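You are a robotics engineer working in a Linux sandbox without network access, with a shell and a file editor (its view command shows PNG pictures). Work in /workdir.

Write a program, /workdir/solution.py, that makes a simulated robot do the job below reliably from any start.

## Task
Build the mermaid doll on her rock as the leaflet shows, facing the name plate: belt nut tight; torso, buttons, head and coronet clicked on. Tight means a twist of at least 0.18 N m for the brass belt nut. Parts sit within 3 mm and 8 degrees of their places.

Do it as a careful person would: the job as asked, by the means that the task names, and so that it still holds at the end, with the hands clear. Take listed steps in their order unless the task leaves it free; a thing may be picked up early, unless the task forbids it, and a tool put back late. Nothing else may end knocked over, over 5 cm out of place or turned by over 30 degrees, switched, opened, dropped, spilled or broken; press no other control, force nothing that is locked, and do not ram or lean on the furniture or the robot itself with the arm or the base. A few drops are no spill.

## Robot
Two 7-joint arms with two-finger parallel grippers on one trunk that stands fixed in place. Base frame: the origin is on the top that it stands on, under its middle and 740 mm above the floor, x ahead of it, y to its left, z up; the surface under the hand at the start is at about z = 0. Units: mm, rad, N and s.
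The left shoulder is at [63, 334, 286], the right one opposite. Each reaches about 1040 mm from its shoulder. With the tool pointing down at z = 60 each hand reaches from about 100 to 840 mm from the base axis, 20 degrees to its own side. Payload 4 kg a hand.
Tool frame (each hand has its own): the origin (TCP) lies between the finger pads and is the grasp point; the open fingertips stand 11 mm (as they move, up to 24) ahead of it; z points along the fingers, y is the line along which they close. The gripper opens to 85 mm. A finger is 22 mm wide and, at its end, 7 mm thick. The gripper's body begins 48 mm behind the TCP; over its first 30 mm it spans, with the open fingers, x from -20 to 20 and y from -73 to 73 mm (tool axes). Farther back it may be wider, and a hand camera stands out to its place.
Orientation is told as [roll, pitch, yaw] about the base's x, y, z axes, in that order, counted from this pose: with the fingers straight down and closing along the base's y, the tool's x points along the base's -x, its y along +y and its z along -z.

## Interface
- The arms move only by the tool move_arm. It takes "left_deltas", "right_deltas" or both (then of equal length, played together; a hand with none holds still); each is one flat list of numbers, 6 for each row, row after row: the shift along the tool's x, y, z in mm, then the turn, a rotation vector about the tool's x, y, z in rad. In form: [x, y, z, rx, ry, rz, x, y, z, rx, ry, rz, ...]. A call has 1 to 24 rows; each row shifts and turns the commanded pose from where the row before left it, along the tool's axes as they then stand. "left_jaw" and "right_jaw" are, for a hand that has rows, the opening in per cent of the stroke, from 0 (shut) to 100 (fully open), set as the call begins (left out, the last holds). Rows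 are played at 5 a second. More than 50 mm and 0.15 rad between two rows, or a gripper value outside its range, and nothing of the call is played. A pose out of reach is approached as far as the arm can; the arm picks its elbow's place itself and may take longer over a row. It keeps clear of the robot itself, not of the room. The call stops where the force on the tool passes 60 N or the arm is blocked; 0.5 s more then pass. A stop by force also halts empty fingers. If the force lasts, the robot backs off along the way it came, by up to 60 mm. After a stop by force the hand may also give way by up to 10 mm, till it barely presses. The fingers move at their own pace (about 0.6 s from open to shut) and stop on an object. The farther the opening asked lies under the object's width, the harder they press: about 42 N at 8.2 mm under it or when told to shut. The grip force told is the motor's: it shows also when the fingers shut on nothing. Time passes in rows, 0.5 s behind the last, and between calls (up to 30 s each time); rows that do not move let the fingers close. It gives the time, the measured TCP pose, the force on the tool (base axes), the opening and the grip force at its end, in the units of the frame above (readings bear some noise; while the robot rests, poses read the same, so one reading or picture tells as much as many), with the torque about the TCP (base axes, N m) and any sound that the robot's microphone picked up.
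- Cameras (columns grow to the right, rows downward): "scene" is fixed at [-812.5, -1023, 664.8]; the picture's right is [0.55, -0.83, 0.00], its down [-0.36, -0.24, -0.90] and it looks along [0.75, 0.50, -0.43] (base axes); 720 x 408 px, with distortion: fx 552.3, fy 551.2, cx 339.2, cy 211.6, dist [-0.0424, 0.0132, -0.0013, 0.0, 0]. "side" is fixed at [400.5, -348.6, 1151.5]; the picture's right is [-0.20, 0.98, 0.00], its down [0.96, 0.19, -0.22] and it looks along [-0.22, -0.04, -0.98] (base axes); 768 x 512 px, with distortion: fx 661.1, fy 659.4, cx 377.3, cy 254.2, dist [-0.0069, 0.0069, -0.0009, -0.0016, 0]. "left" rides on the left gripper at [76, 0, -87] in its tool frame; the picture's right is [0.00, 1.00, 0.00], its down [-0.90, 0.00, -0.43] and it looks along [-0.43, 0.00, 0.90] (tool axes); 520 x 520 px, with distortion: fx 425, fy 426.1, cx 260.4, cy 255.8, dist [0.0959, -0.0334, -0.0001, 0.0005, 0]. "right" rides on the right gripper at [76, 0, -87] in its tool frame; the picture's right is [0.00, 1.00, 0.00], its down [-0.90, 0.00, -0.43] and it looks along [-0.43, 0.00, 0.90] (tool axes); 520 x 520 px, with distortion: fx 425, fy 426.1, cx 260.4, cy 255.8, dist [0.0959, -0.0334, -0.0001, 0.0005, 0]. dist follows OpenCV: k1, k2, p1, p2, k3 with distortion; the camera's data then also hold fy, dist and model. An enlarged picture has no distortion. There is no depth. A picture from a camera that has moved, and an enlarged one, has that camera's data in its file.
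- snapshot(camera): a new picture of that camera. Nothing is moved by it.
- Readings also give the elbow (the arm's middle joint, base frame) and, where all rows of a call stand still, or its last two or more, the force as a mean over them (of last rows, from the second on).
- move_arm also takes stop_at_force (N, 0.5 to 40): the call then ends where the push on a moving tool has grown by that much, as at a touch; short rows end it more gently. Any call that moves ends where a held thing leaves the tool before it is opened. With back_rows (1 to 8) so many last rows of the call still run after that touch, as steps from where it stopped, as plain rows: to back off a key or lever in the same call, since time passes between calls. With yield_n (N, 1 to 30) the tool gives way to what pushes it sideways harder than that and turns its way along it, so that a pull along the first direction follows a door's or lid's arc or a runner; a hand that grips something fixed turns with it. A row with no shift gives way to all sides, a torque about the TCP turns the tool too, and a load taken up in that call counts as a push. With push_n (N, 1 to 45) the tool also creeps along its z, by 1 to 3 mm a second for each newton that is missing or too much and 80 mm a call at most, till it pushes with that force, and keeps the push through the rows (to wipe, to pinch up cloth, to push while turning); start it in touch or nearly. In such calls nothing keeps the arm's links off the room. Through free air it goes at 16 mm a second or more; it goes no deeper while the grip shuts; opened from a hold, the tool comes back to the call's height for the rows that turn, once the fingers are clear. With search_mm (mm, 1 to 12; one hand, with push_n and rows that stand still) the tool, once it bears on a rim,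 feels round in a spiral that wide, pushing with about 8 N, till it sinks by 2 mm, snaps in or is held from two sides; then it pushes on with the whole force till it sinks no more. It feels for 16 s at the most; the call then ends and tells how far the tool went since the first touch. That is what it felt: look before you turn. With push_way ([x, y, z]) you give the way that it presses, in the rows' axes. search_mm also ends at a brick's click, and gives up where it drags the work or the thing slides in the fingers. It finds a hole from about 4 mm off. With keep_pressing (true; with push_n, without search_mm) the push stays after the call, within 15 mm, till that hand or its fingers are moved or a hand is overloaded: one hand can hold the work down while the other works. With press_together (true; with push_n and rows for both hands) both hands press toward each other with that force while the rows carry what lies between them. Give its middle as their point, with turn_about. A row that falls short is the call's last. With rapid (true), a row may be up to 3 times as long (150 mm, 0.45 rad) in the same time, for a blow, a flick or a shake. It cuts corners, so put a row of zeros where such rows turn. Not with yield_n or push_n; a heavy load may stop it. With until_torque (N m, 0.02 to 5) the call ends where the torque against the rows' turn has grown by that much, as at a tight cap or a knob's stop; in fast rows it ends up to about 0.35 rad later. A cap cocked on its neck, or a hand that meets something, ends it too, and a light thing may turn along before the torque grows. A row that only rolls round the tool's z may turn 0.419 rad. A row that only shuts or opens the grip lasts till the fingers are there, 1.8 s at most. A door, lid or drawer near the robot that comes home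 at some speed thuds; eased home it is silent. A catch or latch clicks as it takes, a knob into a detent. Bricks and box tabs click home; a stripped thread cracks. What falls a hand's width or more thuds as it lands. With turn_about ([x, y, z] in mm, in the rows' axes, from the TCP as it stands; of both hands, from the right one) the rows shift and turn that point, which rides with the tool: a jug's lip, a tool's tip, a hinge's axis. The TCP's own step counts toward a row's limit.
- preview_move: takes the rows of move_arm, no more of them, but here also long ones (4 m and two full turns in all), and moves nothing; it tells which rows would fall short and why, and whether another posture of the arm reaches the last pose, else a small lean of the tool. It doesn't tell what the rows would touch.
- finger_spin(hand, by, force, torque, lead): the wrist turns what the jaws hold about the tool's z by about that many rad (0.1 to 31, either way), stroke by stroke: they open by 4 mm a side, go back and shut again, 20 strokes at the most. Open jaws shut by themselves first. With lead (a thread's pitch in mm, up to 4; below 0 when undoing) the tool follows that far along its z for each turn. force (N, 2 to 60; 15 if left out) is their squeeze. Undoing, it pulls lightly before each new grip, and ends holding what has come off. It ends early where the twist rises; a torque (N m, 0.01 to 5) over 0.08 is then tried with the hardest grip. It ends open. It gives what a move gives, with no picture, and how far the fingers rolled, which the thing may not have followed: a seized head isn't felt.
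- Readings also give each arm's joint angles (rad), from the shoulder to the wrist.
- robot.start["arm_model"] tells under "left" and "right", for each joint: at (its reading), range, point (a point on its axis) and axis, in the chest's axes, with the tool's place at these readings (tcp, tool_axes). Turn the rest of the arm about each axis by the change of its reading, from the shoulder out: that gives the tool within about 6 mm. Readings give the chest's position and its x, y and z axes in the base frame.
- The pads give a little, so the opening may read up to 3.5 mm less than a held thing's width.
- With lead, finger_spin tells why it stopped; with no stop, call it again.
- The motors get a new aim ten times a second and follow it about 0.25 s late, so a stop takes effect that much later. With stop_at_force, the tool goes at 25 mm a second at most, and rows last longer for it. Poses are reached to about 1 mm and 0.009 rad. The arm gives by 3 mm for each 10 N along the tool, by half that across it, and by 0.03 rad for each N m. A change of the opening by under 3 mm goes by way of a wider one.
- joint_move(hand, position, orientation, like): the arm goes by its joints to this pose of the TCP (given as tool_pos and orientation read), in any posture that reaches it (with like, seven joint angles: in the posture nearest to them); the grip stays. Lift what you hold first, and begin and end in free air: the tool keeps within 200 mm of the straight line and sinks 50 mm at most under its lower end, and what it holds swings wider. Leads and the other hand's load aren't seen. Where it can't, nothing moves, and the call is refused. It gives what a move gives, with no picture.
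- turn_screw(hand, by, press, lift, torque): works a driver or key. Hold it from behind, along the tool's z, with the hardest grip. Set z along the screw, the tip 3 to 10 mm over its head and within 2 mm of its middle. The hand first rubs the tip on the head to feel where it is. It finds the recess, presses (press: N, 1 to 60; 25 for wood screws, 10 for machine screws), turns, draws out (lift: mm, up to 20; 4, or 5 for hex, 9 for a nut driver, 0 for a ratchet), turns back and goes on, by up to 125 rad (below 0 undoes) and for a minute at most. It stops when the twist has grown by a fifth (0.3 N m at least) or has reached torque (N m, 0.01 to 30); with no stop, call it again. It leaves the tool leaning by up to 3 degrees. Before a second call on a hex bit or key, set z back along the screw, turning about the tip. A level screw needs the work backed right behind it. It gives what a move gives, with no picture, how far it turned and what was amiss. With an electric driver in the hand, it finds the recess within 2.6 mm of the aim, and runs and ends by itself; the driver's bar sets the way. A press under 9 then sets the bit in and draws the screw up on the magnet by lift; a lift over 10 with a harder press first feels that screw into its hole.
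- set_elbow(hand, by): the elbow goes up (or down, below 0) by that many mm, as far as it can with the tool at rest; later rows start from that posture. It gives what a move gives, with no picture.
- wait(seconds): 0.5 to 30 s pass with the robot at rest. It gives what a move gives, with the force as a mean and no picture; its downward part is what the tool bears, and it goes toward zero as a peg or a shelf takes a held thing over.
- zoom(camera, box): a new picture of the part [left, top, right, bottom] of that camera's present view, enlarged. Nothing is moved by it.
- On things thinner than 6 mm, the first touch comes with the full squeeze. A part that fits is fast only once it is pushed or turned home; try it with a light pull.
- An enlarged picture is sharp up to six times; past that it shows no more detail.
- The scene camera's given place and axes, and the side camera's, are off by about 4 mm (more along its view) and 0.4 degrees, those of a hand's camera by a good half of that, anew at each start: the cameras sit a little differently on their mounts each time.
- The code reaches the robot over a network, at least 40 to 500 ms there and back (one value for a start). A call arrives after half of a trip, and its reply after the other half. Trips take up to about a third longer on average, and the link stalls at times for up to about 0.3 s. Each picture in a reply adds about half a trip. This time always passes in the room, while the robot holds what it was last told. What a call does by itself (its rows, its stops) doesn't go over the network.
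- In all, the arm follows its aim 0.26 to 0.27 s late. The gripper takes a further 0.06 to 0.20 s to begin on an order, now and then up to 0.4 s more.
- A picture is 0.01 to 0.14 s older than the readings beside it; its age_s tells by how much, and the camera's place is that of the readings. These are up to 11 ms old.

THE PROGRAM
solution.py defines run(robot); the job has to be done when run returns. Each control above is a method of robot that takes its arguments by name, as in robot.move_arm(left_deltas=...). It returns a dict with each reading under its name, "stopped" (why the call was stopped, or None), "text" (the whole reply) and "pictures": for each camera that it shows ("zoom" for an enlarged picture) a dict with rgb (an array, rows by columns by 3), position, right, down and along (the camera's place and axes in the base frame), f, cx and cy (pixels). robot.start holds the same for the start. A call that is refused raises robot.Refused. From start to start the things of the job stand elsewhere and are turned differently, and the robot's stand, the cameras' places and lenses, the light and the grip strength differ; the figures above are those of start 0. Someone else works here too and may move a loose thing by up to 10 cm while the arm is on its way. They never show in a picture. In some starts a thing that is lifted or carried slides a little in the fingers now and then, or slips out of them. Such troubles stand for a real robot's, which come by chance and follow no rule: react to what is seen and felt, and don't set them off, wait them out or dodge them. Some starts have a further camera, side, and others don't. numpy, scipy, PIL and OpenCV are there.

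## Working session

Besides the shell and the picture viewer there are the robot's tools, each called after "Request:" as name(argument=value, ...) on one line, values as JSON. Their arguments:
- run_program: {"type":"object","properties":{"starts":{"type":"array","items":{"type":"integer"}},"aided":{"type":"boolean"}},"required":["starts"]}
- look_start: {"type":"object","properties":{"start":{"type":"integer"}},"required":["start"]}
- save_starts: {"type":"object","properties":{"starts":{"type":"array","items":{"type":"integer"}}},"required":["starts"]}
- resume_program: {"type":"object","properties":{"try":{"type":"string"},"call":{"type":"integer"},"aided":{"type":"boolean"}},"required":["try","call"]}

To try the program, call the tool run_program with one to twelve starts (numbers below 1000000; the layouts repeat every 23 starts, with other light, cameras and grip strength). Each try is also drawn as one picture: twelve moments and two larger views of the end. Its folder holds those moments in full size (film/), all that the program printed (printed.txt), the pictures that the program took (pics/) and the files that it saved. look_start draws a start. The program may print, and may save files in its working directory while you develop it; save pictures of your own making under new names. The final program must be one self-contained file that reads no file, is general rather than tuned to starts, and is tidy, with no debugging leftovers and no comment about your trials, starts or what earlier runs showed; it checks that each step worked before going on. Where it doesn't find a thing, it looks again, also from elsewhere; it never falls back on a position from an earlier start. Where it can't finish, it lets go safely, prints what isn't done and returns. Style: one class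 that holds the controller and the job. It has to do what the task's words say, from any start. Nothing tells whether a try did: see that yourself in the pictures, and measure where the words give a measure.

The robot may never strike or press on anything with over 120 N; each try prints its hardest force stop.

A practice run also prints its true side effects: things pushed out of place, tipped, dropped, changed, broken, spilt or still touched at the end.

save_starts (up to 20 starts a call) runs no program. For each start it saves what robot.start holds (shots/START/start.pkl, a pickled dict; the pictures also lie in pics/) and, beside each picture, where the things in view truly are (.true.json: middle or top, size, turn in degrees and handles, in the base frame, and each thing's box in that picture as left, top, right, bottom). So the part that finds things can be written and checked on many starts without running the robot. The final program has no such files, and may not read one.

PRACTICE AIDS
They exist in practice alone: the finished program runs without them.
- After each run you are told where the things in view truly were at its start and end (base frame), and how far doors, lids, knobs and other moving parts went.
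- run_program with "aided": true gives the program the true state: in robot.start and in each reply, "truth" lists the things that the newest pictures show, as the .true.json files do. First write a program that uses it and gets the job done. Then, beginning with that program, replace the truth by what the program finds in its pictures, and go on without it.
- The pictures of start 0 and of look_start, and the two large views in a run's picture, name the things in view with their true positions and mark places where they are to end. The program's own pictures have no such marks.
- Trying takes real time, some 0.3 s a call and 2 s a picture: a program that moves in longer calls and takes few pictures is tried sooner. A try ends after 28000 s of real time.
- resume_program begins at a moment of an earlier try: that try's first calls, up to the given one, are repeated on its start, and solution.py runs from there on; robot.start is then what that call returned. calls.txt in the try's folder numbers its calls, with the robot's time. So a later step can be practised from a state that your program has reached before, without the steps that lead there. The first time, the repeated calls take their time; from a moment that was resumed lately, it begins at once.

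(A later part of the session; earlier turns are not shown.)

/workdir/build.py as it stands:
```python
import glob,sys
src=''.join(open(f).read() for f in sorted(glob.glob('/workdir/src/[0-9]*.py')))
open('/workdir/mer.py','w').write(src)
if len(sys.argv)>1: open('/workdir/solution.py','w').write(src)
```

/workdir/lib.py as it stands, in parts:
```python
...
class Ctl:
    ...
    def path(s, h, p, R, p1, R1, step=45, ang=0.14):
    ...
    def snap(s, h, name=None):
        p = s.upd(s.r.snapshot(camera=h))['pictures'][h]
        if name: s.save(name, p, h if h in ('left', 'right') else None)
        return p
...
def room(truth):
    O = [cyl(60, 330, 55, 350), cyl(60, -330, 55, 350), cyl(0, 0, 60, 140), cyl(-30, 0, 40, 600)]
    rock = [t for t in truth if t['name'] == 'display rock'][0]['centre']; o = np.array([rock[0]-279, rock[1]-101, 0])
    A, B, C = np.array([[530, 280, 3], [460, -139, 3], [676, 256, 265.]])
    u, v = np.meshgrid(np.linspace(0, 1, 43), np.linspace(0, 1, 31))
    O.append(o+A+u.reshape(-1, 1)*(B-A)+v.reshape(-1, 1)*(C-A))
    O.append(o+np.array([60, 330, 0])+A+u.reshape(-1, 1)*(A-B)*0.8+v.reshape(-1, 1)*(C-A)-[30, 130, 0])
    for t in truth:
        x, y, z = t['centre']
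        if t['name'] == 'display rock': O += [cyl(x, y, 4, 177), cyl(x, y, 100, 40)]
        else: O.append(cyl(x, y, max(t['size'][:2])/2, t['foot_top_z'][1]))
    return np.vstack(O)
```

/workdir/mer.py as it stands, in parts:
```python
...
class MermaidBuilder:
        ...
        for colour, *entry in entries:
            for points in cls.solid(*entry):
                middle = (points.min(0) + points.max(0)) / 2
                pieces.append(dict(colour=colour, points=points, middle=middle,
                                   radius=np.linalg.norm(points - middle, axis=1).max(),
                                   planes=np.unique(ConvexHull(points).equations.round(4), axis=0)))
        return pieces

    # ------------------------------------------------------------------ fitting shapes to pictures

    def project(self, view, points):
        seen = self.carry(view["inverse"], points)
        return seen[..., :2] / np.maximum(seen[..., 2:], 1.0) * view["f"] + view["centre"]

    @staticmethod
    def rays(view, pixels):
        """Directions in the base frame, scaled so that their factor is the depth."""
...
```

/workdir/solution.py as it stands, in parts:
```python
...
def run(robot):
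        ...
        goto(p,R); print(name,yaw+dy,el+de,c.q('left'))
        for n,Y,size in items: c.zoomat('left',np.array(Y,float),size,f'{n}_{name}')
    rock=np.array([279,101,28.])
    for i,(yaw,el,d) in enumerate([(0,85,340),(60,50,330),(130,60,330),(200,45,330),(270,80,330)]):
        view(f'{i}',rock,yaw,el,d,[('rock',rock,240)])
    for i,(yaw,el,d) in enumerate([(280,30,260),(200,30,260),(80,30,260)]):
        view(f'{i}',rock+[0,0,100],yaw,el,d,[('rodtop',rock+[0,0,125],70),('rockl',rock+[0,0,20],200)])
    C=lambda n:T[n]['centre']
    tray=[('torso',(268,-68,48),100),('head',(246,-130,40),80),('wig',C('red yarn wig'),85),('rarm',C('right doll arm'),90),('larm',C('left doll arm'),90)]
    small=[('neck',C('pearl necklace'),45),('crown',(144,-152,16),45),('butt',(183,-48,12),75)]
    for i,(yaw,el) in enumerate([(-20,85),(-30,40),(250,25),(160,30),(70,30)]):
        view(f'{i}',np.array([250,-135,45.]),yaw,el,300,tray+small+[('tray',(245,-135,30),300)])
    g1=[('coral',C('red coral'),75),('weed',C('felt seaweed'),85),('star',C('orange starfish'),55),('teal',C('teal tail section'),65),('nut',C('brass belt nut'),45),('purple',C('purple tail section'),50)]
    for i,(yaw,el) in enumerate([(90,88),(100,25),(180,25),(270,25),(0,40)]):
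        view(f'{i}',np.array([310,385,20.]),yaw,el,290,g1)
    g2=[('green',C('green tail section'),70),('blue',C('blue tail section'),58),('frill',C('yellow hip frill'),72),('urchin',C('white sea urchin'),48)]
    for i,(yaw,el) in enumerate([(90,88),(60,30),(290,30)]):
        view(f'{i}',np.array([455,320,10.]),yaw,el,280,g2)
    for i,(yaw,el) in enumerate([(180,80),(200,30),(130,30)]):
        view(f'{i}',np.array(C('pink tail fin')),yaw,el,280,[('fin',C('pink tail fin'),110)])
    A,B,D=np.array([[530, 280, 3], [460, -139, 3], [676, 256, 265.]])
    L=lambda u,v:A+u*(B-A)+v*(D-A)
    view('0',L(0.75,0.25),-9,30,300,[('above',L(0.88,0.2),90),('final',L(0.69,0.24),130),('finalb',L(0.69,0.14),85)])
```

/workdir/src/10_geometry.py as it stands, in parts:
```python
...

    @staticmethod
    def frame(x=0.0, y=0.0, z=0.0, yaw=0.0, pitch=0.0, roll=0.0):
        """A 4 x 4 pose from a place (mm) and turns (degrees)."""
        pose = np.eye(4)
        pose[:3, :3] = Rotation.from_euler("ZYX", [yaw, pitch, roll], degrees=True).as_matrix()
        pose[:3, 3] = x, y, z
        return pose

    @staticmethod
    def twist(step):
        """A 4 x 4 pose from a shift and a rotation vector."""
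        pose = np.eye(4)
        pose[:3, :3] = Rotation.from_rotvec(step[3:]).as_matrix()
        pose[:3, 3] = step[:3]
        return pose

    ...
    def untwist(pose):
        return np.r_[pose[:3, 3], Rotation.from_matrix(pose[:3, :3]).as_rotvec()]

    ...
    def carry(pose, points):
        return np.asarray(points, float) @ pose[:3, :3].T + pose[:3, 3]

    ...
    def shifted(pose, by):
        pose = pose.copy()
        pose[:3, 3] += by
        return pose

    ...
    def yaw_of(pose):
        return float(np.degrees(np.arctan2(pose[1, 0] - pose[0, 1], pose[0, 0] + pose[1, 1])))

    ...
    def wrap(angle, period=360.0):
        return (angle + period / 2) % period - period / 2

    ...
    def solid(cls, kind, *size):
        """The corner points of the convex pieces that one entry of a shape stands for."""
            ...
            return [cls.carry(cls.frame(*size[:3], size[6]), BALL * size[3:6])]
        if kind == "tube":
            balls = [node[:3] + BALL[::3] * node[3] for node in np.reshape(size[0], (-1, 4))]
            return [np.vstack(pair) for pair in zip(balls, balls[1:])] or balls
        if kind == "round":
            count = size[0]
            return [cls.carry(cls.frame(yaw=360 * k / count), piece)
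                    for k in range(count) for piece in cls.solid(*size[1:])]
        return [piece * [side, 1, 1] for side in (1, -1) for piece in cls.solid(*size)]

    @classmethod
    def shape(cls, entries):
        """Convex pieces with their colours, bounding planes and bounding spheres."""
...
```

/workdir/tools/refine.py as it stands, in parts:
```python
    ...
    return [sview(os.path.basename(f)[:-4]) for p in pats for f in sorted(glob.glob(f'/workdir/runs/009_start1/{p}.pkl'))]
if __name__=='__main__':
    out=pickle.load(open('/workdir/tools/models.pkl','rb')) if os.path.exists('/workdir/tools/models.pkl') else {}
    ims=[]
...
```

```bash
cd /workdir; cat > src/00_head.py <<'E'
"""Builds the mermaid doll on her rock.

Lengths are in mm and angles in degrees, except where the robot's own calls want radians. Every thing has a frame
with its origin at the foot of its hole or rod, z up and -y toward the name plate. Poses are 4 x 4 arrays.
"""
import itertools
from collections import namedtuple

import cv2
import numpy as np
from scipy.spatial import ConvexHull
from scipy.spatial.transform import Rotation

_LEVEL = (np.arange(240) + 0.5) / 120 - 1
_TURN = np.arange(240) * np.pi * (3 - 5 ** 0.5)
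BALL = 1.01 * np.c_[np.sqrt(1 - _LEVEL ** 2) * np.cos(_TURN), np.sqrt(1 - _LEVEL ** 2) * np.sin(_TURN), _LEVEL]
UP = np.array([0.0, 0.0, 1.0])

E
cat > src/01_robot.py <<'E'
HANDS = ("left", "right")
SHOULDER = {"left": np.array([60.0, 330.0, 286.0]), "right": np.array([60.0, -330.0, 286.0])}
UPPER_ARM, FOREARM, WRIST = 420.8, 314.3, 309.5
POINTING_DOWN = np.diag([-1.0, 1.0, -1.0, 1.0])
STROKE = 85.0
# The hand camera in the tool's frame, and its lens.
CAMERA = np.array([[0, -0.9028, -0.4301, 76], [1, 0, 0, 0], [0, -0.4301, 0.9028, -87], [0, 0, 0, 1]])
PICTURE = 520

E
cat > src/03_shapes.py <<'E'
# Convex pieces by colour. A lathe is x, y, depth to width, and pairs of radius and height; a tube is a row of
# x, y, z and radius. A piece whose colour is not listed above takes room and hides others, but isn't looked for.
_ARM = [("skin", "lathe", 0, 0, 1, [7.2, 0, 8.2, 2, 8.2, 8.1, 7, 10.1]),
        ("skin", "tube", [-11.8, 0, 2.7, 5.4, -15.7, 0.6, -13, 5.5, -17.7, -0.5, -28.7, 4.9, -17.3, -8.3, -36.6, 4.5,
                          -16.1, -19.4, -43, 3.6]),
        ("skin", "egg", -15, -27.4, -46.5, 3.1, 7.6, 5.4, 0),
        ("fingers", "prism", -57, -45, [-16, -30, -13, -30, -12, -43, -16, -43])]
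SHAPES = {
    "rock": [("brass", "lathe", 0, 0, 1, [2.9, 27.8, 2.9, 151.2, 2, 153.2]),
             ("brass", "lathe", 0, 0, 1, [2, 153, 2, 174.3, 1.3, 176]),
             ("brass", "mirror", "lathe", 69.6, -29.8, 1, [1.9, 27.8, 1.9, 36.7, 1.3, 37.9]),
             ("brass", "mirror", "lathe", 71.6, 21.9, 1, [1.9, 27.8, 1.9, 36.7, 1.3, 37.9]),
             ("plate", "box", -24.6, 24.6, -86.5, -82, 7, 19),
             ("boulder", "lathe", 0, 0, 0.76, [109, 0, 110, 15, 100, 27.8])],
    "tray": [("wood", "box", -108.4, 98, -127.5, 118, 0, 8),
             ("post", "box", -39, -30, 85, 94, 8, 76), ("post", "box", 20, 29, 85, 94, 8, 76),
             ("post", "lathe", 62.7, 0, 1, [5.5, 8, 5.5, 73]), ("post", "lathe", 62.7, 0, 1, [2.3, 73, 2.3, 85]),
             ("post", "lathe", -34.6, 89.5, 1, [3, 76, 3, 88]), ("post", "lathe", 24.4, 89.5, 1, [3, 76, 3, 88])],
    "urchin": [("white", "lathe", 0, 0, 1, [9.8, 0, 14.4, 3.2, 15, 9.3, 13.1, 14.9, 9.3, 18.1, 4, 19])],
    "starfish": [("orange", "lathe", 0, 0, 1, [8.7, 0, 9.5, 4.8, 8.6, 9.8, 5.8, 14]),
                 ("orange", "round", 5, "tube", [8.5, 0, 6.1, 5.4, 18.5, 0, 3, 2.5])],
    "seaweed": [("weed", "lathe", 0, 0, 1, [10.4, 0, 10.4, 8.8, 7.1, 13.9]),
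                ("weed", "tube", [2.2, 1.1, 14.2, 1.8, 7.5, 2.4, 30.7, 3.4, 5.8, 1.3, 41.3, 3.6, 4.7, 1.6, 51.9, 2.9,
                                  8.5, 2.5, 67.2, 1.6]),
                ("weed", "tube", [-1, 2, 13.9, 2.6, -6.7, 4.9, 27.8, 3.9, -3.4, 3.4, 42.8, 3.1, -6.5, 5.9, 55.4, 1.5]),
                ("weed", "tube", [-1.1, -1.8, 14.1, 1.8, -1.3, -6.6, 26.5, 4, -3, -5.5, 37.1, 2.5, -2, -8.5, 46.5, 1.5])],
    "coral": [("red", "lathe", 0, 0, 1, [10.4, 0, 10.4, 8.8, 7.2, 13.8]),
              ("red", "tube", [0, 0, 14.6, 4.6, 1.4, 0, 29.5, 3.8, 0, 0, 43.9, 3.2, -2, 0, 57, 2.9]),
              ("red", "tube", [1.2, 0, 25.7, 2.9, 8.5, 0, 32, 2.5, 10.9, 0, 42.1, 2.2]),
              ("red", "tube", [0.6, 0.6, 42, 2.7, 4.7, 7.1, 48.9, 2.6, 5.9, 9.1, 59.1, 2.2]),
              ("red", "tube", [-1.2, 1.5, 30.9, 2.5, -4.3, 7.3, 37.1, 2.5, -5.5, 9.4, 47.1, 2.2]),
              ("red", "tube", [-0.7, -1.4, 36.9, 3, -4.3, -7.5, 41.9, 2.3, -5.3, -9.5, 52.1, 2.2])],
    "fin": [("pink", "lathe", 0, 0, 1, [10.9, 0, 12.9, 2.7, 12.8, 8.9, 10.3, 12]),
            ("pink", "egg", 0, -16.6, 5.8, 10.4, 11, 5.8, 0),
            ("pink", "mirror", "egg", 20.8, -41.6, 5.3, 30.3, 15.1, 5.1, -60)],
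    "purple": [("purple", "lathe", 0, 0, 1, [11.1, 0, 14.9, 9.5, 16.4, 20.8, 13.7, 24])],
    "blue": [("blue", "lathe", 0, 0, 1, [14.2, 0, 19, 9.7, 20.9, 20.6, 18.5, 24])],
    "teal": [("teal", "lathe", 0, 0, 1, [18.9, 0, 23.2, 10, 24.8, 20.5, 22.3, 24])],
    "green": [("green", "lathe", 0, 0, 1, [23.1, 0, 26.2, 9.9, 26.8, 20.6, 24.3, 24])],
    "frill": [("yellow", "lathe", 0, 0, 1, [27.8, 0, 27.4, 4, 25.2, 10])],
    "nut": [("brass", "lathe", 0, 0, 1, [13, 0, 14.1, 0.9, 14, 10, 12.6, 12])],
    "torso": [("skin", "lathe", 0, 0, 0.8, [13.7, 0, 15, 8.3, 17.4, 30.9, 18.1, 41.2, 17.8, 49.6, 8.8, 54.6]),
              ("skin", "lathe", 0, 0, 1, [7.5, 54, 7.2, 63]),
              ("skin", "mirror", "box", 15, 32.3, -5.7, 5.7, 37.2, 42),
              ("brass", "mirror", "box", 25.5, 30.1, -2.3, 2.3, 42, 58.9),
              ("wood", "lathe", 0, 0, 1, [3.8, 62, 3.8, 76.7, 3.2, 78.6]),
              ("purple", "mirror", "egg", 9.4, -12.8, 34.7, 7.2, 2.3, 5.3, 17.7)],
    "right arm": _ARM,
    "left arm": [(colour, "flip", *entry) for colour, *entry in _ARM],
    "button": [("button", "lathe", 0, 0, 1, [7.6, 0, 7.9, 0.7, 8, 7.4, 6.4, 8.9, 3, 10.3])],
    "necklace": [("silver", "lathe", 0, 0, 1, [9.8, 0, 11, 1.2, 11.4, 5.9, 10.4, 7]),
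                 ("white", "round", 12, "tube", [11.3, 0, 3.7, 2.5])],
    "head": [("skin", "lathe", 0, 0, 1, [10, 0, 15.3, 5.8, 19.5, 15.4, 20.3, 26.3, 19.3, 34.9, 15.3, 42.3, 5, 45]),
             ("skin", "egg", 0, -19.6, 20.2, 1.9, 2.1, 2.7, 0),
             ("brass", "lathe", 0, 0, 1, [2.3, 44, 2.3, 58.8, 1.6, 60.4])],
    "wig": [("yarn", "lathe", 0, 0, 1, [22.7, -8.7, 19.3, -2.5, 15.3, 0.9, 4, 2]),
            ("yarn", "mirror", "arc", -5, 45, 2, [15.3, 0, 23, -8.1, 28, -20, 26.9, -37.2, 23, -37.5, 21, -14]),
            ("yarn", "arc", 45, 135, 4, [16.5, 0, 23.2, -8.3, 28.1, -21.4, 27.5, -53.4, 23, -54.6, 21, -14])],
    "coronet": [("chrome", "lathe", 0, 0, 1, [9, 0, 9.5, 12]), ("silver", "lathe", 0, 0, 1, [10.2, 11.8, 9.3, 13.1]),
                ("white", "round", 8, "tube", [8.5, 0, 13.8, 1.7])],
}

E
cat > src/04_parts.py <<'E'
# host and place: where the part ends; peg: how far it slides on; grip and width: where the fingers take it;
# closing: the ways they may close (0 is along its y; none: any); period: its turn that shows no change (0: round).
Part = namedtuple("Part", "shape host place peg grip width closing period click")
ALONG_X, ALONG_Y = (90, 270), (0, 180)
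PARTS = {
    "urchin": Part("urchin", "rock", (69.6, -29.8, 27.8), 10, (0, 8), 30, (), 0, False),
    "starfish": Part("starfish", "rock", (-69.6, -29.8, 27.8), 10, (3, 3), 40, ALONG_Y, 72, False),
    "seaweed": Part("seaweed", "rock", (71.6, 21.9, 27.8), 10, (0, 6), 21, (), 360, False),
    "coral": Part("coral", "rock", (-71.6, 21.9, 27.8), 10, (0, 6), 21, (), 360, False),
    "fin": Part("fin", "rock", (0, 0, 27.8), 149, (0, 6), 26, ALONG_X, 360, False),
    "purple tail section": Part("purple", "rock", (0, 0, 39.8), 137, (0, 19), 33, (), 0, False),
    "blue tail section": Part("blue", "rock", (0, 0, 63.8), 113, (0, 19), 42, (), 0, False),
    "teal tail section": Part("teal", "rock", (0, 0, 87.8), 89, (0, 19), 50, (), 0, False),
    "green tail section": Part("green", "rock", (0, 0, 111.8), 65, (0, 19), 54, (), 0, False),
    "frill": Part("frill", "rock", (0, 0, 135.8), 41, (0, 5), 56, (), 0, False),
    "nut": Part("nut", "rock", (0, 0, 145.8), 31, (0, 6), 28, (), 0, False),
    "torso": Part("torso", "rock", (0, 0, 157.8), 19, (0, 42), 29, ALONG_Y, 360, True),
    "right arm": Part("right arm", "torso", (-27.8, 0, 42), 17, (-3, 5), 16, ALONG_Y, 360, False),
    "left arm": Part("left arm", "torso", (27.8, 0, 42), 17, (3, 5), 16, ALONG_Y, 360, False),
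    "right button": Part("button", "torso", (-27.8, 0, 52), 7, (0, 5), 16, (), 0, True),
    "left button": Part("button", "torso", (27.8, 0, 52), 7, (0, 5), 16, (), 0, True),
    "necklace": Part("necklace", "torso", (0, 0, 55), 24, (0, 3), 27, (), 0, False),
    "head": Part("head", "torso", (0, 0, 63), 16, (0, 25), 41, ALONG_X, 360, True),
    "wig": Part("wig", "head", (0, 0, 45), 16, (0, -19), 56, ALONG_X, 360, False),
    "coronet": Part("coronet", "head", (0, 0, 47), 14, (0, 7), 19, (), 0, True),
}
# Where the parts that come on the tray lie in its frame.
ON_TRAY = {
    "torso": (-66.5, 0, 8), "head": (0, 0, 8), "wig": (62.7, 0, 75), "right arm": (-34.6, 89.5, 76),
    "left arm": (24.4, 89.5, 76), "right button": (-82, -84.6, 8), "left button": (-42.8, -84.6, 8),
    "necklace": (10.2, -84.6, 8), "coronet": (62.7, -84.6, 8),
}

E
cat > src/05_class.py <<'E'

class Setback(Exception):
    """A step did not go as planned."""


class MermaidBuilder:
    """The controller of both arms and the job."""

    def __init__(self, robot):
        self.robot = robot
        self.readings = dict(robot.start)
        self.shapes = {name: self.shape(entries) for name, entries in SHAPES.items()}
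        self.shapes.update({name: self.shapes[part.shape] for name, part in PARTS.items()})
        self.clouds = {name: self.cloud(pieces) for name, pieces in self.shapes.items()}
        self.poses = {}
        self.fitted = []
        self.load = dict.fromkeys(HANDS)
        self.mount = {hand: np.eye(4) for hand in HANDS}
        self.white = {}
        self.calibrated = set()

E
python3 - <<'E'
s=open('/workdir/src/10_geometry.py').read()
s=s.replace('''        return [piece * [side, 1, 1] for side in (1, -1) for piece in cls.solid(*size)]
''','''        sides = {"mirror": (1, -1), "flip": (-1,)}[kind]
        return [piece * [side, 1, 1] for side in sides for piece in cls.solid(*size)]
''')
s=s.replace('''        pose = np.eye(4)
        pose[:3, :3] = Rotation.from_euler("ZYX", [yaw, pitch, roll], degrees=True).as_matrix()
        pose[:3, 3] = x, y, z
        return pose
''','''        (ca, cb, cc), (sa, sb, sc) = (of(np.radians([yaw, pitch, roll])) for of in (np.cos, np.sin))
        return np.array([[ca * cb, ca * sb * sc - sa * cc, ca * sb * cc + sa * sc, x],
                         [sa * cb, sa * sb * sc + ca * cc, sa * sb * cc - ca * sc, y],
                         [-sb, cb * sc, cb * cc, z], [0, 0, 0, 1]])
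''')
s+='''    @staticmethod
    def cloud(pieces):
        """Points about 3 mm apart on a shape's surface, and sparser on broad pieces."""
        found = []
        for piece in pieces:
            points = piece["points"]
            pitch = 3.0 if np.median(np.ptp(points, axis=0)) < 80 else 8.0
            corners = points[ConvexHull(points).simplices]
            count = int(np.ceil(np.linalg.norm(corners - np.roll(corners, 1, 1), axis=-1).max() / pitch))
            shares = np.array([(a, b, count - a - b) for a in range(count + 1) for b in range(count + 1 - a)]) / count
            dense = np.vstack([points, np.einsum("sk,tkd->tsd", shares, corners).reshape(-1, 3)])
            found.append(dense[np.unique(np.round(dense / pitch), axis=0, return_index=True)[1]])
        return np.vstack(found)

'''
open('/workdir/src/10_geometry.py','w').write(s)
E
cat > src/30_room.py <<'E'
    # ------------------------------------------------------------------ the arm's reach and the room it needs

    def posture(self, hand, pose):
        """Joint angles (radians) with the elbow up, or None where the pose is out of easy reach."""
        reach = pose[:3, 3] - WRIST * pose[:3, 2] - SHOULDER[hand]
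        length, out = np.linalg.norm(reach), np.hypot(*reach[:2])
        if not 262 < length < 718 or out < 120:
            return None
        bend = np.arccos((length ** 2 - UPPER_ARM ** 2 - FOREARM ** 2) / (2 * UPPER_ARM * FOREARM))
        swing = np.arctan2(reach[1], reach[0])
        lift = np.arctan2(out, reach[2]) - np.arctan2(FOREARM * np.sin(bend), UPPER_ARM + FOREARM * np.cos(bend))
        rest = self.frame(yaw=np.degrees(swing), pitch=np.degrees(lift + bend))[:3, :3].T @ pose[:3, :3] * [-1, -1, 1]
        angles = np.array([swing, lift, 0, bend, -np.arctan2(rest[1, 2], rest[0, 2]),
                           np.arccos(np.clip(rest[2, 2], -1, 1)), -np.arctan2(rest[2, 1], -rest[2, 0])])
        if abs(swing) > 2.6 or abs(angles[4]) > 2.4 or not 0.3 < angles[5] < 1.97 or abs(angles[6]) > 2.9:
            return None
        return angles * ([-1, 1, -1, 1, -1, 1, -1] if hand == "left" else 1)

    def chain(self, hand, angles):
        """The elbow's place and the tool's pose at these joint angles."""
        q = np.degrees(angles) * ([-1, 1, -1, 1, -1, 1, -1] if hand == "left" else 1)
        elbow = self.frame(*SHOULDER[hand], q[0], q[1]) @ self.frame(0, 0, UPPER_ARM, -q[2], q[3])
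        return elbow[:3, 3], elbow @ self.frame(0, 0, FOREARM, -q[4], q[5]) @ self.frame(0, 0, WRIST, 180 - q[6])

    @staticmethod
    def fingertip(opening):
        """How far the fingertips stand ahead of the TCP."""
        return np.sqrt(57.15 ** 2 - (opening / 2 - 5.5) ** 2) - 32.55

    def hand_boxes(self, opening):
        """The +y half of the hand as boxes in the tool's frame: pad, finger, links, palm, plug, camera."""
        tip, half = self.fingertip(opening), opening / 2
        return np.array([
            [-11, 11, half, half + 7, tip - 38, tip], [-9, 9, half + 7, half + 14, tip - 38, tip - 5],
            [-19, 19, half + 1, half + 33, tip - 56, tip - 37], [-20, 20, 0.6 * half + 2, half + 40, -60, tip - 56],
            [-20, 20, 0, 30, -95, -48], [-20, 20, 0, 73, -95, -60], [-56, -37, 0, 18, -120, -81],
            [63, 96, 0, 14, -117, -81], [36, 70, 0, 5, -126, -100], [30, 78, 0, 45, -160, -135]])

    def hand_gap(self, pose, opening, points):
        """The least distance of points from the hand and the wrist."""
        local = (points - pose[:3, 3]) @ pose[:3, :3]
        out = np.hypot(local[:, 0], local[:, 1])
        near = (out < 130) & (local[:, 2] < 55)
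        local, out = local[near], out[near]
        if not len(local):
            return 30.0
        local[:, 1] = np.abs(local[:, 1])
        boxes = self.hand_boxes(opening)
        beyond = np.maximum(boxes[:, ::2] - local[:, None], local[:, None] - boxes[:, 1::2])
        gap = (np.linalg.norm(np.maximum(beyond, 0), axis=-1) + np.minimum(beyond.max(-1), 0)).min()
        for radius, first, last in ((38, -200, -92), (55, -370, -200)):
            along = np.maximum(np.maximum(first - local[:, 2], local[:, 2] - last), 0)
            gap = min(gap, np.hypot(np.maximum(out - radius, 0), along).min())
        return min(gap, 30.0)

    def hand_corners(self, pose, opening):
        half = np.array([corner for box in self.hand_boxes(opening) for corner in itertools.product(*box.reshape(3, 2))])
        wrist = [(x, y, z) for x in (-45, 45) for y in (-45, 45) for z in (-200, -280, -360)]
        return self.carry(pose, np.vstack([half, half * [1, -1, 1], wrist]))

    def obstacles(self, *without):
        """Points on the known things that aren't in a hand."""
        held = [load[0] for load in self.load.values() if load]
        return np.vstack([np.zeros((0, 3))] + [self.carry(pose, self.clouds[name]) for name, pose in self.poses.items()
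                                               if name not in without and name not in held])

    def room_gap(self, corners):
        """The least distance from the robot's columns, and from the leaflets and the wall behind the rock."""
        gaps = [np.hypot(*(corners[:, :2] - shoulder[:2]).T) - 62 + np.maximum(corners[:, 2] - 400, 0)
                for shoulder in SHOULDER.values()]
        gaps.append(np.hypot(*corners[:, :2].T) - 72 + np.clip(corners[:, 2] - 150, 0, 25))
        if "rock" in self.poses:
            across, back, height = self.carry(np.linalg.inv(self.poses["rock"]), corners).T
            leaflet = np.maximum(0.87 * (212 + 0.56 * height - back), height - 275)
            gaps += [np.maximum(leaflet, np.minimum(np.abs(across) - 225, across + 470)), 385 - back]
        return min(gap.min() for gap in gaps)

    def gap(self, hand, pose, opening, points):
        """The room to spare round a hand, or -1 where the arm can't hold that pose."""
        angles = self.posture(hand, pose)
        if angles is None:
            return -1.0
        corners = self.hand_corners(pose, opening)
        lowest = corners[:, 2].min() - 0.5
        if lowest < 0:
            return -1.0
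        return min(self.room_gap(corners), self.hand_gap(pose, opening, points[points[:, 2] > lowest]))

E
cat > src/40_moves.py <<'E'
    # ------------------------------------------------------------------ moving

    def call(self, control, **arguments):
        reply = getattr(self.robot, control)(**arguments)
        self.readings.update(reply)
        return reply

    def tool(self, hand):
        turn = Rotation.from_euler("xyz", self.readings[hand + "_orientation"]).as_rotvec()
        return self.twist(np.r_[self.readings[hand + "_tool_pos"], turn]) @ POINTING_DOWN

    def opening(self, hand):
        return float(np.clip(self.readings[hand + "_opening"], 0, STROKE))

    def force(self, hand):
        return np.array(self.readings[hand + "_wrist_force"], float)

    def line(self, start, goal, step, turn=0.14):
        """Evenly spaced poses from start to goal, both included."""
        spin = self.untwist(np.linalg.inv(start) @ goal)[3:]
        shift = goal[:3, 3] - start[:3, 3]
        count = max(1, int(np.ceil(max(np.linalg.norm(shift) / step, np.linalg.norm(spin) / turn))))
        return [self.shifted(start @ self.twist(np.r_[0, 0, 0, spin * share]), shift * share)
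                for share in np.linspace(0, 1, count + 1)]

    def move(self, hand, *goals, step=45.0, opening=None, rest=0, **options):
        """Go along straight lines through the goals; returns the robot's last reply."""
        poses = [self.tool(hand)]
        for goal in goals:
            poses += self.line(poses[-1], goal, step)[1:]
        rows = [self.untwist(np.linalg.inv(a) @ b) for a, b in zip(poses, poses[1:])] + [np.zeros(6)] * rest
        if opening is not None:
            options[hand + "_jaw"] = float(np.clip(100 * opening / STROKE, 0, 100))
        while True:
            reply = self.call("move_arm", **{hand + "_deltas": np.ravel(rows[:24]).tolist()}, **options)
            rows = rows[24:]
            if reply["stopped"] or not rows:
                return reply

    def jaws(self, hand, opening):
        self.move(hand, opening=opening, rest=1)

    def is_free(self, hand, poses, opening, points, margin=12.0):
        """Whether the hand and its load keep clear of everything at these poses."""
        for pose in poses:
            if self.gap(hand, pose, opening, points) < margin:
                return False
            if self.load[hand]:
                name, held = self.load[hand]
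                load = self.carry(pose @ held, self.clouds[name])
                inside = ((points > load.min(0) - margin) & (points < load.max(0) + margin)).all(1)
                if inside.any() or load[:, 2].min() < margin:
                    return False
        angles = np.array([self.posture(hand, pose) for pose in poses])
        return len(poses) < 2 or np.abs(np.diff(angles, axis=0)).max() < 1.0

    def is_upright(self, hand):
        """Whether the arm stands near the elbow-up posture that the plans count on."""
        angles = self.posture(hand, self.tool(hand))
        now = np.array(self.readings[hand + "_joint angles"])
        return angles is not None and np.abs(angles - now).max() < 0.6

    def above(self, hand, pose, height, opening, points):
        """The ways from a pose up to the travelling height, the straightest first."""
        inward = np.r_[SHOULDER[hand][:2] - (pose[:2, 3] - WRIST * pose[:2, 2]), 0]
        inward /= np.linalg.norm(inward)
        for pull, first in itertools.product((0, 50, -50, 100, -100, 160, 230), (0, 0.3, 0.6)):
            rise = UP * max(height - pose[2, 3], 0)
            way = [self.shifted(pose, rise * first), self.shifted(pose, rise + inward * pull)]
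            poses = self.line(pose, way[0], 25)[1:] + self.line(*way, 25)[1:]
            if (pull or not first) and self.is_free(hand, poses, opening, points, 3.0):
                yield way[0 if first else 1:]

    def travel(self, hand, goal, opening=None):
        """Take a hand through free air: straight if that is clear, else by its joints, high over everything."""
        start, points = self.tool(hand), self.obstacles()
        wide = max(self.opening(hand), opening or 0)
        if self.is_upright(hand) and np.linalg.norm(self.untwist(np.linalg.inv(start) @ goal)[3:]) < 1.6:
            level = max(start[2, 3], goal[2, 3])
            for height in (None, level, level + 60, level + 130):
                way = [goal] if height is None else [self.shifted(end, UP * (height - end[2, 3]))
                                                     for end in (start, goal)] + [goal]
                poses = [pose for ends in zip([start] + way, way) for pose in self.line(*ends, 20)[1:]]
                if self.is_free(hand, poses, wide, points):
                    return self.arrive(hand, goal, self.move(hand, *way, opening=opening))
        hang = 30 + (-self.clouds[self.load[hand][0]][:, 2].min() if self.load[hand] else 0)
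        height = max(points[:, 2].max(initial=0) + hang + 65, 290)
        for lift in (height, height + 60, height + 130):
            rise = next(self.above(hand, start, lift, wide, points), [self.shifted(start, UP * max(lift - start[2, 3], 0))])
            fall = next(self.above(hand, goal, lift, wide, points), None)
            if fall is None:
                continue
            first, last = self.posture(hand, rise[-1]), self.posture(hand, fall[-1])
            swing = [self.chain(hand, angles)[1] for angles in np.linspace(last if first is None else first, last, 12)]
            if all(self.room_gap(self.hand_corners(pose, wide)) > 10 for pose in swing):
                break
        else:
            raise Setback("there is no free way for the %s hand" % hand)
        if rise[-1][2, 3] > start[2, 3] + 5:
            self.check(self.move(hand, *rise))
        orientation = Rotation.from_matrix((fall[-1] @ POINTING_DOWN)[:3, :3]).as_euler("xyz")
        try:
            self.check(self.call("joint_move", hand=hand, position=fall[-1][:3, 3].tolist(),
                                 orientation=orientation.tolist(), like=last.tolist()))
        except self.robot.Refused as refusal:
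            raise Setback("the %s arm can't swing there: %s" % (hand, refusal)) from refusal
        return self.arrive(hand, goal, self.move(hand, *fall[-2::-1], goal, opening=opening))

    def check(self, reply):
        if reply["stopped"]:
            raise Setback("a move was stopped: %s" % reply["stopped"])

    def arrive(self, hand, goal, reply):
        self.check(reply)
        miss = self.untwist(np.linalg.inv(self.tool(hand)) @ goal)
        if np.linalg.norm(miss[:3]) > 12 or np.linalg.norm(miss[3:]) > 0.06:
            raise Setback("the %s hand fell short" % hand)

    def park(self, hand):
        """Fold an arm away on its own side."""
        side = 1 if hand == "left" else -1
        goal = self.frame(*SHOULDER[hand][:2], 430, side * 105) @ self.frame(270, yaw=180) @ POINTING_DOWN
        if np.linalg.norm(self.tool(hand)[:3, 3] - goal[:3, 3]) > 30:
            self.travel(hand, goal)

E
cat > src/50_plan.py <<'E'
    # ------------------------------------------------------------------ choosing a grip

    def grip(self, name, closing, tilt):
        """The tool's pose in a part's frame; a tilt above 0 lowers the camera's side."""
        part = PARTS[name]
        sin, cos = np.sin(np.radians(abs(tilt))), np.cos(np.radians(tilt))
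        floor = min(1.6, self.clouds[name][:, 2].min() + 1.6)
        corner = part.grip[1] - 11 * sin - 8 * cos
        cross = min(8 * sin / cos + max(floor - corner, 0) * sin, 5.5)
        tip = self.frame(part.grip[0], 0, max(corner, floor) + (11 - cross) * sin, closing, -tilt) @ POINTING_DOWN
        return tip @ self.frame(-np.sign(tilt) * cross, 0, -self.fingertip(part.width))

    def seat(self, name):
        """Where a part is to end."""
        part = PARTS[name]
        place = self.carry(self.poses[part.host], part.place)
        return self.frame(*place, self.yaw_of(self.poses["torso" if name.endswith("arm") else "rock"]))

    def awkwardness(self, hand, pose, opening, rise, points):
        """What it costs to come straight down to a pose from so far above it."""
        least = np.inf
        for height in np.linspace(0, rise, 2 + int(rise / 45)):
            least = min(least, self.gap(hand, self.shifted(pose, UP * height), opening, points))
            if least < 2:
                return np.inf
        angles = np.abs(self.posture(hand, pose))
        strain = np.maximum([angles[6] - 2.4, angles[5] - 1.8, 0.6 - angles[5], angles[3] - 2.25, 0.7 - angles[3],
                             angles[4] - 1.4, angles[0] - 1.7], 0)
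        return 60 / least + 25 * strain.sum()

    def choices(self, name, goal, peg, hands=HANDS):
        """Ways to take a part and bring it to a goal, the best first: cost, hand, grip and the part's end pose."""
        part, pose = PARTS[name], self.poses[name]
        points = self.obstacles(name)
        near = [points[np.linalg.norm(points[:, :2] - end[:2, 3], axis=1) < 330] for end in (pose, goal)]
        own = self.clouds[name][self.clouds[name][:, 2] > part.grip[1] + 12]
        closings = part.closing or range(0, 360, 15)
        spins = np.arange(0, 360, part.period or 15)
        found = []
        for hand, tilt in itertools.product(hands, (0, -12, 12, -24, 24, -30, 34, -38, 39)):
            base = 0.3 * abs(tilt) + (3 if tilt > 0 else 0) + (0 if hand in self.calibrated else 6)
            if base > min([cost for cost, *_ in found], default=np.inf):
                continue
            ends = {}
            for closing, spin in itertools.product(closings, spins if part.period else [0]):
                grip = self.frame(yaw=spin) @ self.grip(name, closing, tilt)
                if self.hand_gap(self.grip(name, closing, tilt), part.width + 1, own) < 0:
                    continue
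                take = self.awkwardness(hand, pose @ grip, part.width + 16, 70, near[0])
                for turn in spins if take < np.inf else ():
                    end = goal @ self.frame(yaw=turn)
                    key = (closing + spin + turn) % 360
                    if key not in ends:
                        ends[key] = self.awkwardness(hand, end @ grip, part.width + 8, peg + 40, near[1])
                    swing = abs(self.wrap(self.yaw_of(end) - self.yaw_of(pose)))
                    found.append((base + take + ends[key] + 0.02 * swing, hand, grip, end))
        return sorted((choice for choice in found if choice[0] < np.inf), key=lambda choice: choice[0])

E
python3 build.py; cat > tools/layouts.py <<'E'
import sys; sys.path.insert(0,'/workdir')
from mer import *
import glob,json,pickle
NAMES={'white sea urchin':'urchin','orange starfish':'starfish','felt seaweed':'seaweed','red coral':'coral','pink tail fin':'fin','yellow hip frill':'frill','brass belt nut':'nut','display rock':'rock','red yarn wig':'wig','doll torso':'torso','pearl necklace':'necklace','right doll arm':'right arm','left doll arm':'left arm'}
class Fake:
    start={}
    class Refused(Exception): pass
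def truth_of(s):
    T={}
    for f in glob.glob(f'/workdir/shots/{s%23}/**/*.true.json',recursive=True):
        d=json.load(open(f)); d=d if isinstance(d,list) else d.get('things',d)
        for t in d: T[t['name']]=t
    return list(T.values())
def poses_from(M,truth):
    P={}
    for t in truth:
        n=NAMES.get(t['name'],t['name'])
        if n not in M.clouds: continue
        pts=np.vstack([p['points'] for p in M.shapes[n]]); mid=(pts.min(0)+pts.max(0))/2
        if n=='rock': mid=np.array([0,0,88.])
        F=M.frame(*t['centre'],t['yaw'])@M.frame(*-mid)
        if abs(F[2,3])<2: F[2,3]=0
        P[n]=F
    return P
def layout(M,s):
    P=poses_from(M,truth_of(s))
    P['tray']=P['necklace']@M.frame(*-np.array(ON_TRAY['necklace'])); P['tray'][2,3]=0
    for n,p in ON_TRAY.items(): P[n]=P['tray']@M.frame(*p)
    return P
if __name__=='__main__':
    import time
    M=MermaidBuilder(Fake); M.calibrated=set(HANDS); print({k:len(v) for k,v in M.clouds.items()})
    for s in map(int,sys.argv[1:]):
        M.poses=layout(M,s); t0=time.time(); row=[]
        for n,p in PARTS.items():
            if n not in M.poses: row.append(n+' ?'); M.poses[n]=M.seat(n); continue
            goal=M.seat(n); c=M.choices(n,goal,p.peg)
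            if c:
                cost,h,g,e=c[0]; tl=np.degrees(np.arcsin(-g[2,0])); row.append(f"{n.replace('right ','r').replace('left ','l')[:4]}:{h[0]}{tl:.0f}/{cost:.0f}")
            else: row.append(n.upper()+'!!')
            M.poses[n]=goal
        print(s,' '.join(row),'%.0fs'%(time.time()-t0),flush=True)
E
python3 tools/layouts.py 0 1 2 3
```

```text
{'rock': 1863, 'tray': 2770, 'urchin': 362, 'starfish': 599, 'seaweed': 721, 'coral': 658, 'fin': 1267, 'purple': 456, 'blue': 646, 'teal': 850, 'green': 1045, 'frill': 746, 'nut': 290, 'torso': 1364, 'right arm': 695, 'left arm': 694, 'button': 122, 'necklace': 322, 'head': 958, 'wig': 2099, 'coronet': 279, 'purple tail section': 456, 'blue tail section': 646, 'teal tail section': 850, 'green tail section': 1045, 'right button': 122, 'left button': 122}
0 urch:r24/16 star:l12/16 seaw:r34/20 coral ? fin:r34/29 purp:l39/21 blue:l-30/19 teal:l-30/17 gree:l-30/14 fril:r-12/13 nut:r12/13 tors:r-0/9 rarm:r-0/17 larm:r-0/15 rbut:r12/17 lbut:r12/15 neck:r-0/15 HEAD!! wig:r-0/7 coro:r-0/9 17s
1 urch:l-0/10 star:r-0/6 seaw:l12/28 cora:r-12/12 FIN!! purp:l39/21 blue:r-30/18 teal:r-30/17 gree:r-0/6 fril:l-0/6 nut:l-12/10 tors:l-0/5 rarm:l-0/15 larm:l-0/15 rbut:l-0/13 lbut:l-0/11 neck:l-0/10 HEAD!! wig:l-0/7 coro:l-0/7 21s
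2 urch:r24/16 star:l-12/14 seaw:r34/20 cora:l-38/20 FIN!! purp:r39/22 blue:l-30/18 teal:l-30/17 gree:l-30/14 fril:r12/12 nut:r12/13 tors:r-0/8 rarm:r-0/17 larm:r-0/15 rbut:r12/16 lbut:r-0/15 neck:r-0/14 HEAD!! wig:r-0/7 coro:r-0/9 21s
3 urch:l-0/11 star:r-0/10 seaw:l39/24 cora:r-12/12 fin:r34/46 purp:l39/21 blue:r-30/16 teal:r-30/17 gree:r-0/6 fril:l-0/4 nut:l-12/10 tors:l-0/5 rarm:l-0/15 larm:l-0/15 rbut:l-0/17 lbut:l-0/17 neck:l12/17 HEAD!! wig:l-0/8 coro:l-0/9 23s
```

```bash
cd /workdir; python3 - <<'E'
s=open('/workdir/src/04_parts.py').read()
s=s.replace('''ALONG_X, ALONG_Y = (90, 270), (0, 180)''','''ALONG_X, ALONG_Y = (90, 270), (0, 180)
OFF_THE_NOSE = tuple(turn for turn in range(0, 360, 15) if 30 <= turn % 180 <= 150)''').replace('(0, 25), 41, ALONG_X','(0, 25), 41, OFF_THE_NOSE')
open('/workdir/src/04_parts.py','w').write(s)
E
python3 build.py; cat > /tmp/t.py <<'E'
import sys; sys.path.insert(0,'/workdir/tools')
from layouts import *
M=MermaidBuilder(Fake); M.calibrated=set(HANDS)
for s in (1,2):
  M.poses=layout(M,s)
  for n in list(PARTS)[:4]: M.poses[n]=M.seat(n)
  pts=M.obstacles('fin'); print(M.poses['fin'][:3,3],M.yaw_of(M.poses['fin']))
  for h in HANDS:
    for t in (0,-24,-30,-38,-50,34,39):
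      row=[]
      for c in (90,270):
        g=M.grip('fin',c,t)
        for P,w in ((M.poses['fin'],42),(M.seat('fin'),34)):
            T=P@g; q=M.posture(h,T)
            co=M.hand_corners(T,w)
            row.append('%5s room%4.0f hand%3.0f |'%(q is not None,M.room_gap(co),M.hand_gap(T,w,pts[pts[:,2]>co[:,2].min()-.5])))
      print(h,t,*row)
E
python3 /tmp/t.py
```

```text
[194.64496668 240.54746866   0.        ] -126.0
left 0 False room   4 hand 30 |  True room 137 hand -3 | False room  44 hand 30 |  True room 166 hand -3 |
left -24 False room  50 hand 30 |  True room 159 hand -2 | False room -24 hand 30 | False room  72 hand -2 |
left -30 False room  64 hand 19 |  True room 148 hand -2 | False room -22 hand 30 | False room  57 hand -2 |
left -38 False room  84 hand  1 | False room 103 hand -2 | False room -28 hand 30 | False room  52 hand -2 |
left -50 False room  91 hand -6 | False room  28 hand  7 | False room -42 hand 30 | False room  45 hand  9 |
left 34 False room -55 hand 30 | False room  52 hand  6 |  True room  87 hand -7 |  True room  99 hand  6 |
left 39 False room -55 hand 30 | False room  52 hand 13 |  True room  88 hand -7 |  True room  88 hand  7 |
right 0  True room   4 hand 30 |  True room 137 hand -3 |  True room  44 hand 30 |  True room 166 hand -3 |
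right -24  True room  50 hand 30 |  True room 159 hand -2 |  True room -24 hand 30 |  True room  72 hand -2 |
right -30  True room  64 hand 19 |  True room 148 hand -2 |  True room -22 hand 30 |  True room  57 hand -2 |
right -38  True room  84 hand  1 |  True room 103 hand -2 |  True room -28 hand 30 |  True room  52 hand -2 |
right -50  True room  91 hand -6 |  True room  28 hand  7 | False room -42 hand 30 |  True room  45 hand  9 |
right 34  True room -55 hand 30 |  True room  52 hand  6 |  True room  87 hand -7 |  True room  99 hand  6 |
right 39  True room -55 hand 30 |  True room  52 hand 13 |  True room  88 hand -7 |  True room  88 hand  7 |
[ 229.46574397 -324.11288646    0.        ] -109.0
left 0  True room  16 hand -3 | False room  48 hand -3 |  True room  49 hand -3 | False room  76 hand -3 |
left -24 False room  56 hand -6 | False room  89 hand -2 |  True room -46 hand -3 | False room   3 hand -2 |
left -30 False room  70 hand -6 | False room 101 hand -2 |  True room -43 hand -1 | False room   5 hand -2 |
left -38 False room  87 hand -6 | False room 103 hand -2 |  True room -43 hand -1 | False room   2 hand -2 |
left -50 False room  13 hand -4 | False room  28 hand  7 |  True room -37 hand -1 | False room   8 hand  9 |
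left 34  True room -46 hand -1 | False room   2 hand  6 | False room  86 hand -6 | False room  99 hand  6 |
left 39  True room -46 hand -1 | False room   2 hand 13 | False room  75 hand -6 | False room  88 hand  7 |
right 0 False room  16 hand -3 | False room  48 hand -3 | False room  49 hand -3 | False room  76 hand -3 |
right -24 False room  56 hand -6 | False room  89 hand -2 | False room -46 hand -3 | False room   3 hand -2 |
right -30 False room  70 hand -6 | False room 101 hand -2 | False room -43 hand -1 | False room   5 hand -2 |
right -38 False room  87 hand -6 | False room 103 hand -2 | False room -43 hand -1 | False room   2 hand -2 |
right -50 False room  13 hand -4 | False room  28 hand  7 | False room -37 hand -1 | False room   8 hand  9 |
right 34 False room -46 hand -1 | False room   2 hand  6 |  True room  86 hand -6 |  True room  99 hand  6 |
right 39 False room -46 hand -1 | False room   2 hand 13 |  True room  75 hand -6 |  True room  88 hand  7 |
```

```bash
cd /workdir
cat > tools/exp.py <<'E'
import sys; sys.path.insert(0,'/workdir'); sys.path.insert(0,'/workdir/tools')
from mer import *
import pickle,os
np.set_printoptions(precision=1,suppress=True,linewidth=200)
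class Exp(MermaidBuilder):
    def known(s):
        out=pickle.load(open('/workdir/tools/models.pkl','rb'))
        N=dict(urchin='urchin',star='starfish',weed='seaweed',coral='coral',fin='fin',purple='purple tail section',blue='blue tail section',teal='teal tail section',green='green tail section',frill='frill',nut='nut',rock='rock')
        s.poses={N[k]:out[k][1] for k in N}; s.poses['tray']=s.frame(243.6,-131.3,0,-111)
        for n,p in ON_TRAY.items(): s.poses[n]=s.poses['tray']@s.frame(*p)
        s.calibrated=set(HANDS); s.n=0
    def call(s,control,**a):
        r=super().call(control,**a); s.n+=1; return r
    def log(s,h,tag,ref=None,r=None):
        T=s.tool(h); e=(T[:3,3]-ref[:3,3]) if ref is not None else T[:3,3]
        extra='' if r is None else ' '.join(f'{k}={v}' for k,v in r.items() if v and not k.startswith(('left_','right_','chest')) and k not in('text','time','pictures','truth'))
        print(f"[{s.n}] {s.readings['time']:.0f}s {tag} d={e} F={s.force(h)} M={s.readings[h+'_torque']} w={s.opening(h):.1f} g={s.readings[h+'_grasp_force']} {extra}",flush=True)
    def pic(s,h,name,box=None):
        p=s.call('snapshot',camera=h)['pictures'][h] if box is None else s.call('zoom',camera=h,box=box)['pictures']['zoom']
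        d=dict(p); d['tool']=s.tool(h); d['opening']=s.opening(h); d['hand']=h; d['poses']=dict(s.poses); d['load']=s.load[h]
        pickle.dump(d,open(name.replace(' ','_')+'.pkl','wb')); cv2.imwrite(name.replace(' ','_')+'.png',p['rgb'][...,::-1])
    def xpick(s,name,h,grip):
        P=PARTS[name]; T=s.poses[name]@grip
        s.travel(h,s.shifted(T,UP*70),P.width+16); s.pic(h,name+'_a')
        s.move(h,s.shifted(T,UP*15)); r=s.move(h,T,step=4,stop_at_force=8); s.log(h,name+' down',T,r)
        r=s.move(h,opening=0,rest=1); s.log(h,'shut',T,r)
        s.load[h]=(name,np.linalg.inv(s.tool(h))@s.poses[name]); s.pic(h,name+'_b')
        r=s.move(h,s.shifted(T,UP*20),step=8); r=s.move(h,s.shifted(T,UP*80)); s.log(h,'lifted',T,r)
        s.load[h]=(name,np.linalg.inv(grip))
    def xhover(s,name,h,end,off=(0,0,0)):
        P=PARTS[name]; T=s.shifted(end@np.linalg.inv(s.load[h][1]),off)
        s.travel(h,s.shifted(T,UP*(P.peg+45))); s.pic(h,name+'_c')
        s.move(h,s.shifted(T,UP*(P.peg+4))); s.pic(h,name+'_d'); s.log(h,'hover',T); return T
    def xdrop(s,name,h,end):
        P=PARTS[name]; r=s.move(h,opening=P.width+9,rest=1); s.log(h,'open',None,r); s.load[h]=None; s.poses[name]=end
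        z=s.tool(h); s.move(h,s.shifted(z,UP*max(70,end[2,3]+P.peg+50-z[2,3]))); s.pic(h,name+'_e')
    def save(s,tag): pickle.dump((s.poses,s.load,s.n),open(f'state_{tag}.pkl'.replace(' ','_'),'wb')); print('STATE',tag,s.n)
E
cat > solution.py <<'E'
import sys; sys.path.insert(0,'/workdir/tools')
from exp import *
def run(robot):
    s=Exp(robot); s.known()
    s.park('right'); s.log('right','parked')
    for name in ('urchin','starfish','seaweed','coral'):
        c=s.choices(name,s.seat(name),10,('left',)); cost,h,grip,end=c[0]; print('==',name,cost,np.degrees(np.arcsin(-grip[2,0])))
        s.xpick(name,h,grip); T=s.xhover(name,h,end)
        r=s.move(h,s.shifted(T,-UP*2),step=1.5,stop_at_force=8); s.log(h,'lower',T,r)
        s.xdrop(name,h,end); s.save(name)
    s.park('left')
    name='fin'; h='right'; grip=s.grip(name,270,0); end=s.seat(name)
    s.xpick(name,h,grip); T=s.xhover(name,h,end)
    r=s.move(h,s.shifted(T,UP*(149-10)),step=1.5,stop_at_force=8); s.log(h,'lower',T,r)
    r=s.move(h,s.shifted(T,UP*(149-64)),step=4,stop_at_force=8); s.log(h,'lower',T,r); s.save('finheld')
    s.xdrop(name,h,end); s.save(name)
    name='purple tail section'; grip=s.grip(name,0,0); end=s.seat(name)
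    c=[c for c in s.choices(name,s.shifted(end,UP*65),75,('right',))]; cost,h,grip,end2=c[0]; print('==',name,cost,np.degrees(np.arcsin(-grip[2,0])))
    end=s.shifted(end2,-UP*65)
    s.xpick(name,h,grip); T=s.xhover(name,h,end)
    r=s.move(h,s.shifted(T,UP*(137-10)),step=1.5,stop_at_force=8); s.log(h,'lower',T,r)
    r=s.move(h,s.shifted(T,UP*65),step=4,stop_at_force=8); s.log(h,'lower',T,r)
    s.xdrop(name,h,end); s.save(name)
E
```

```text
(no output)
```

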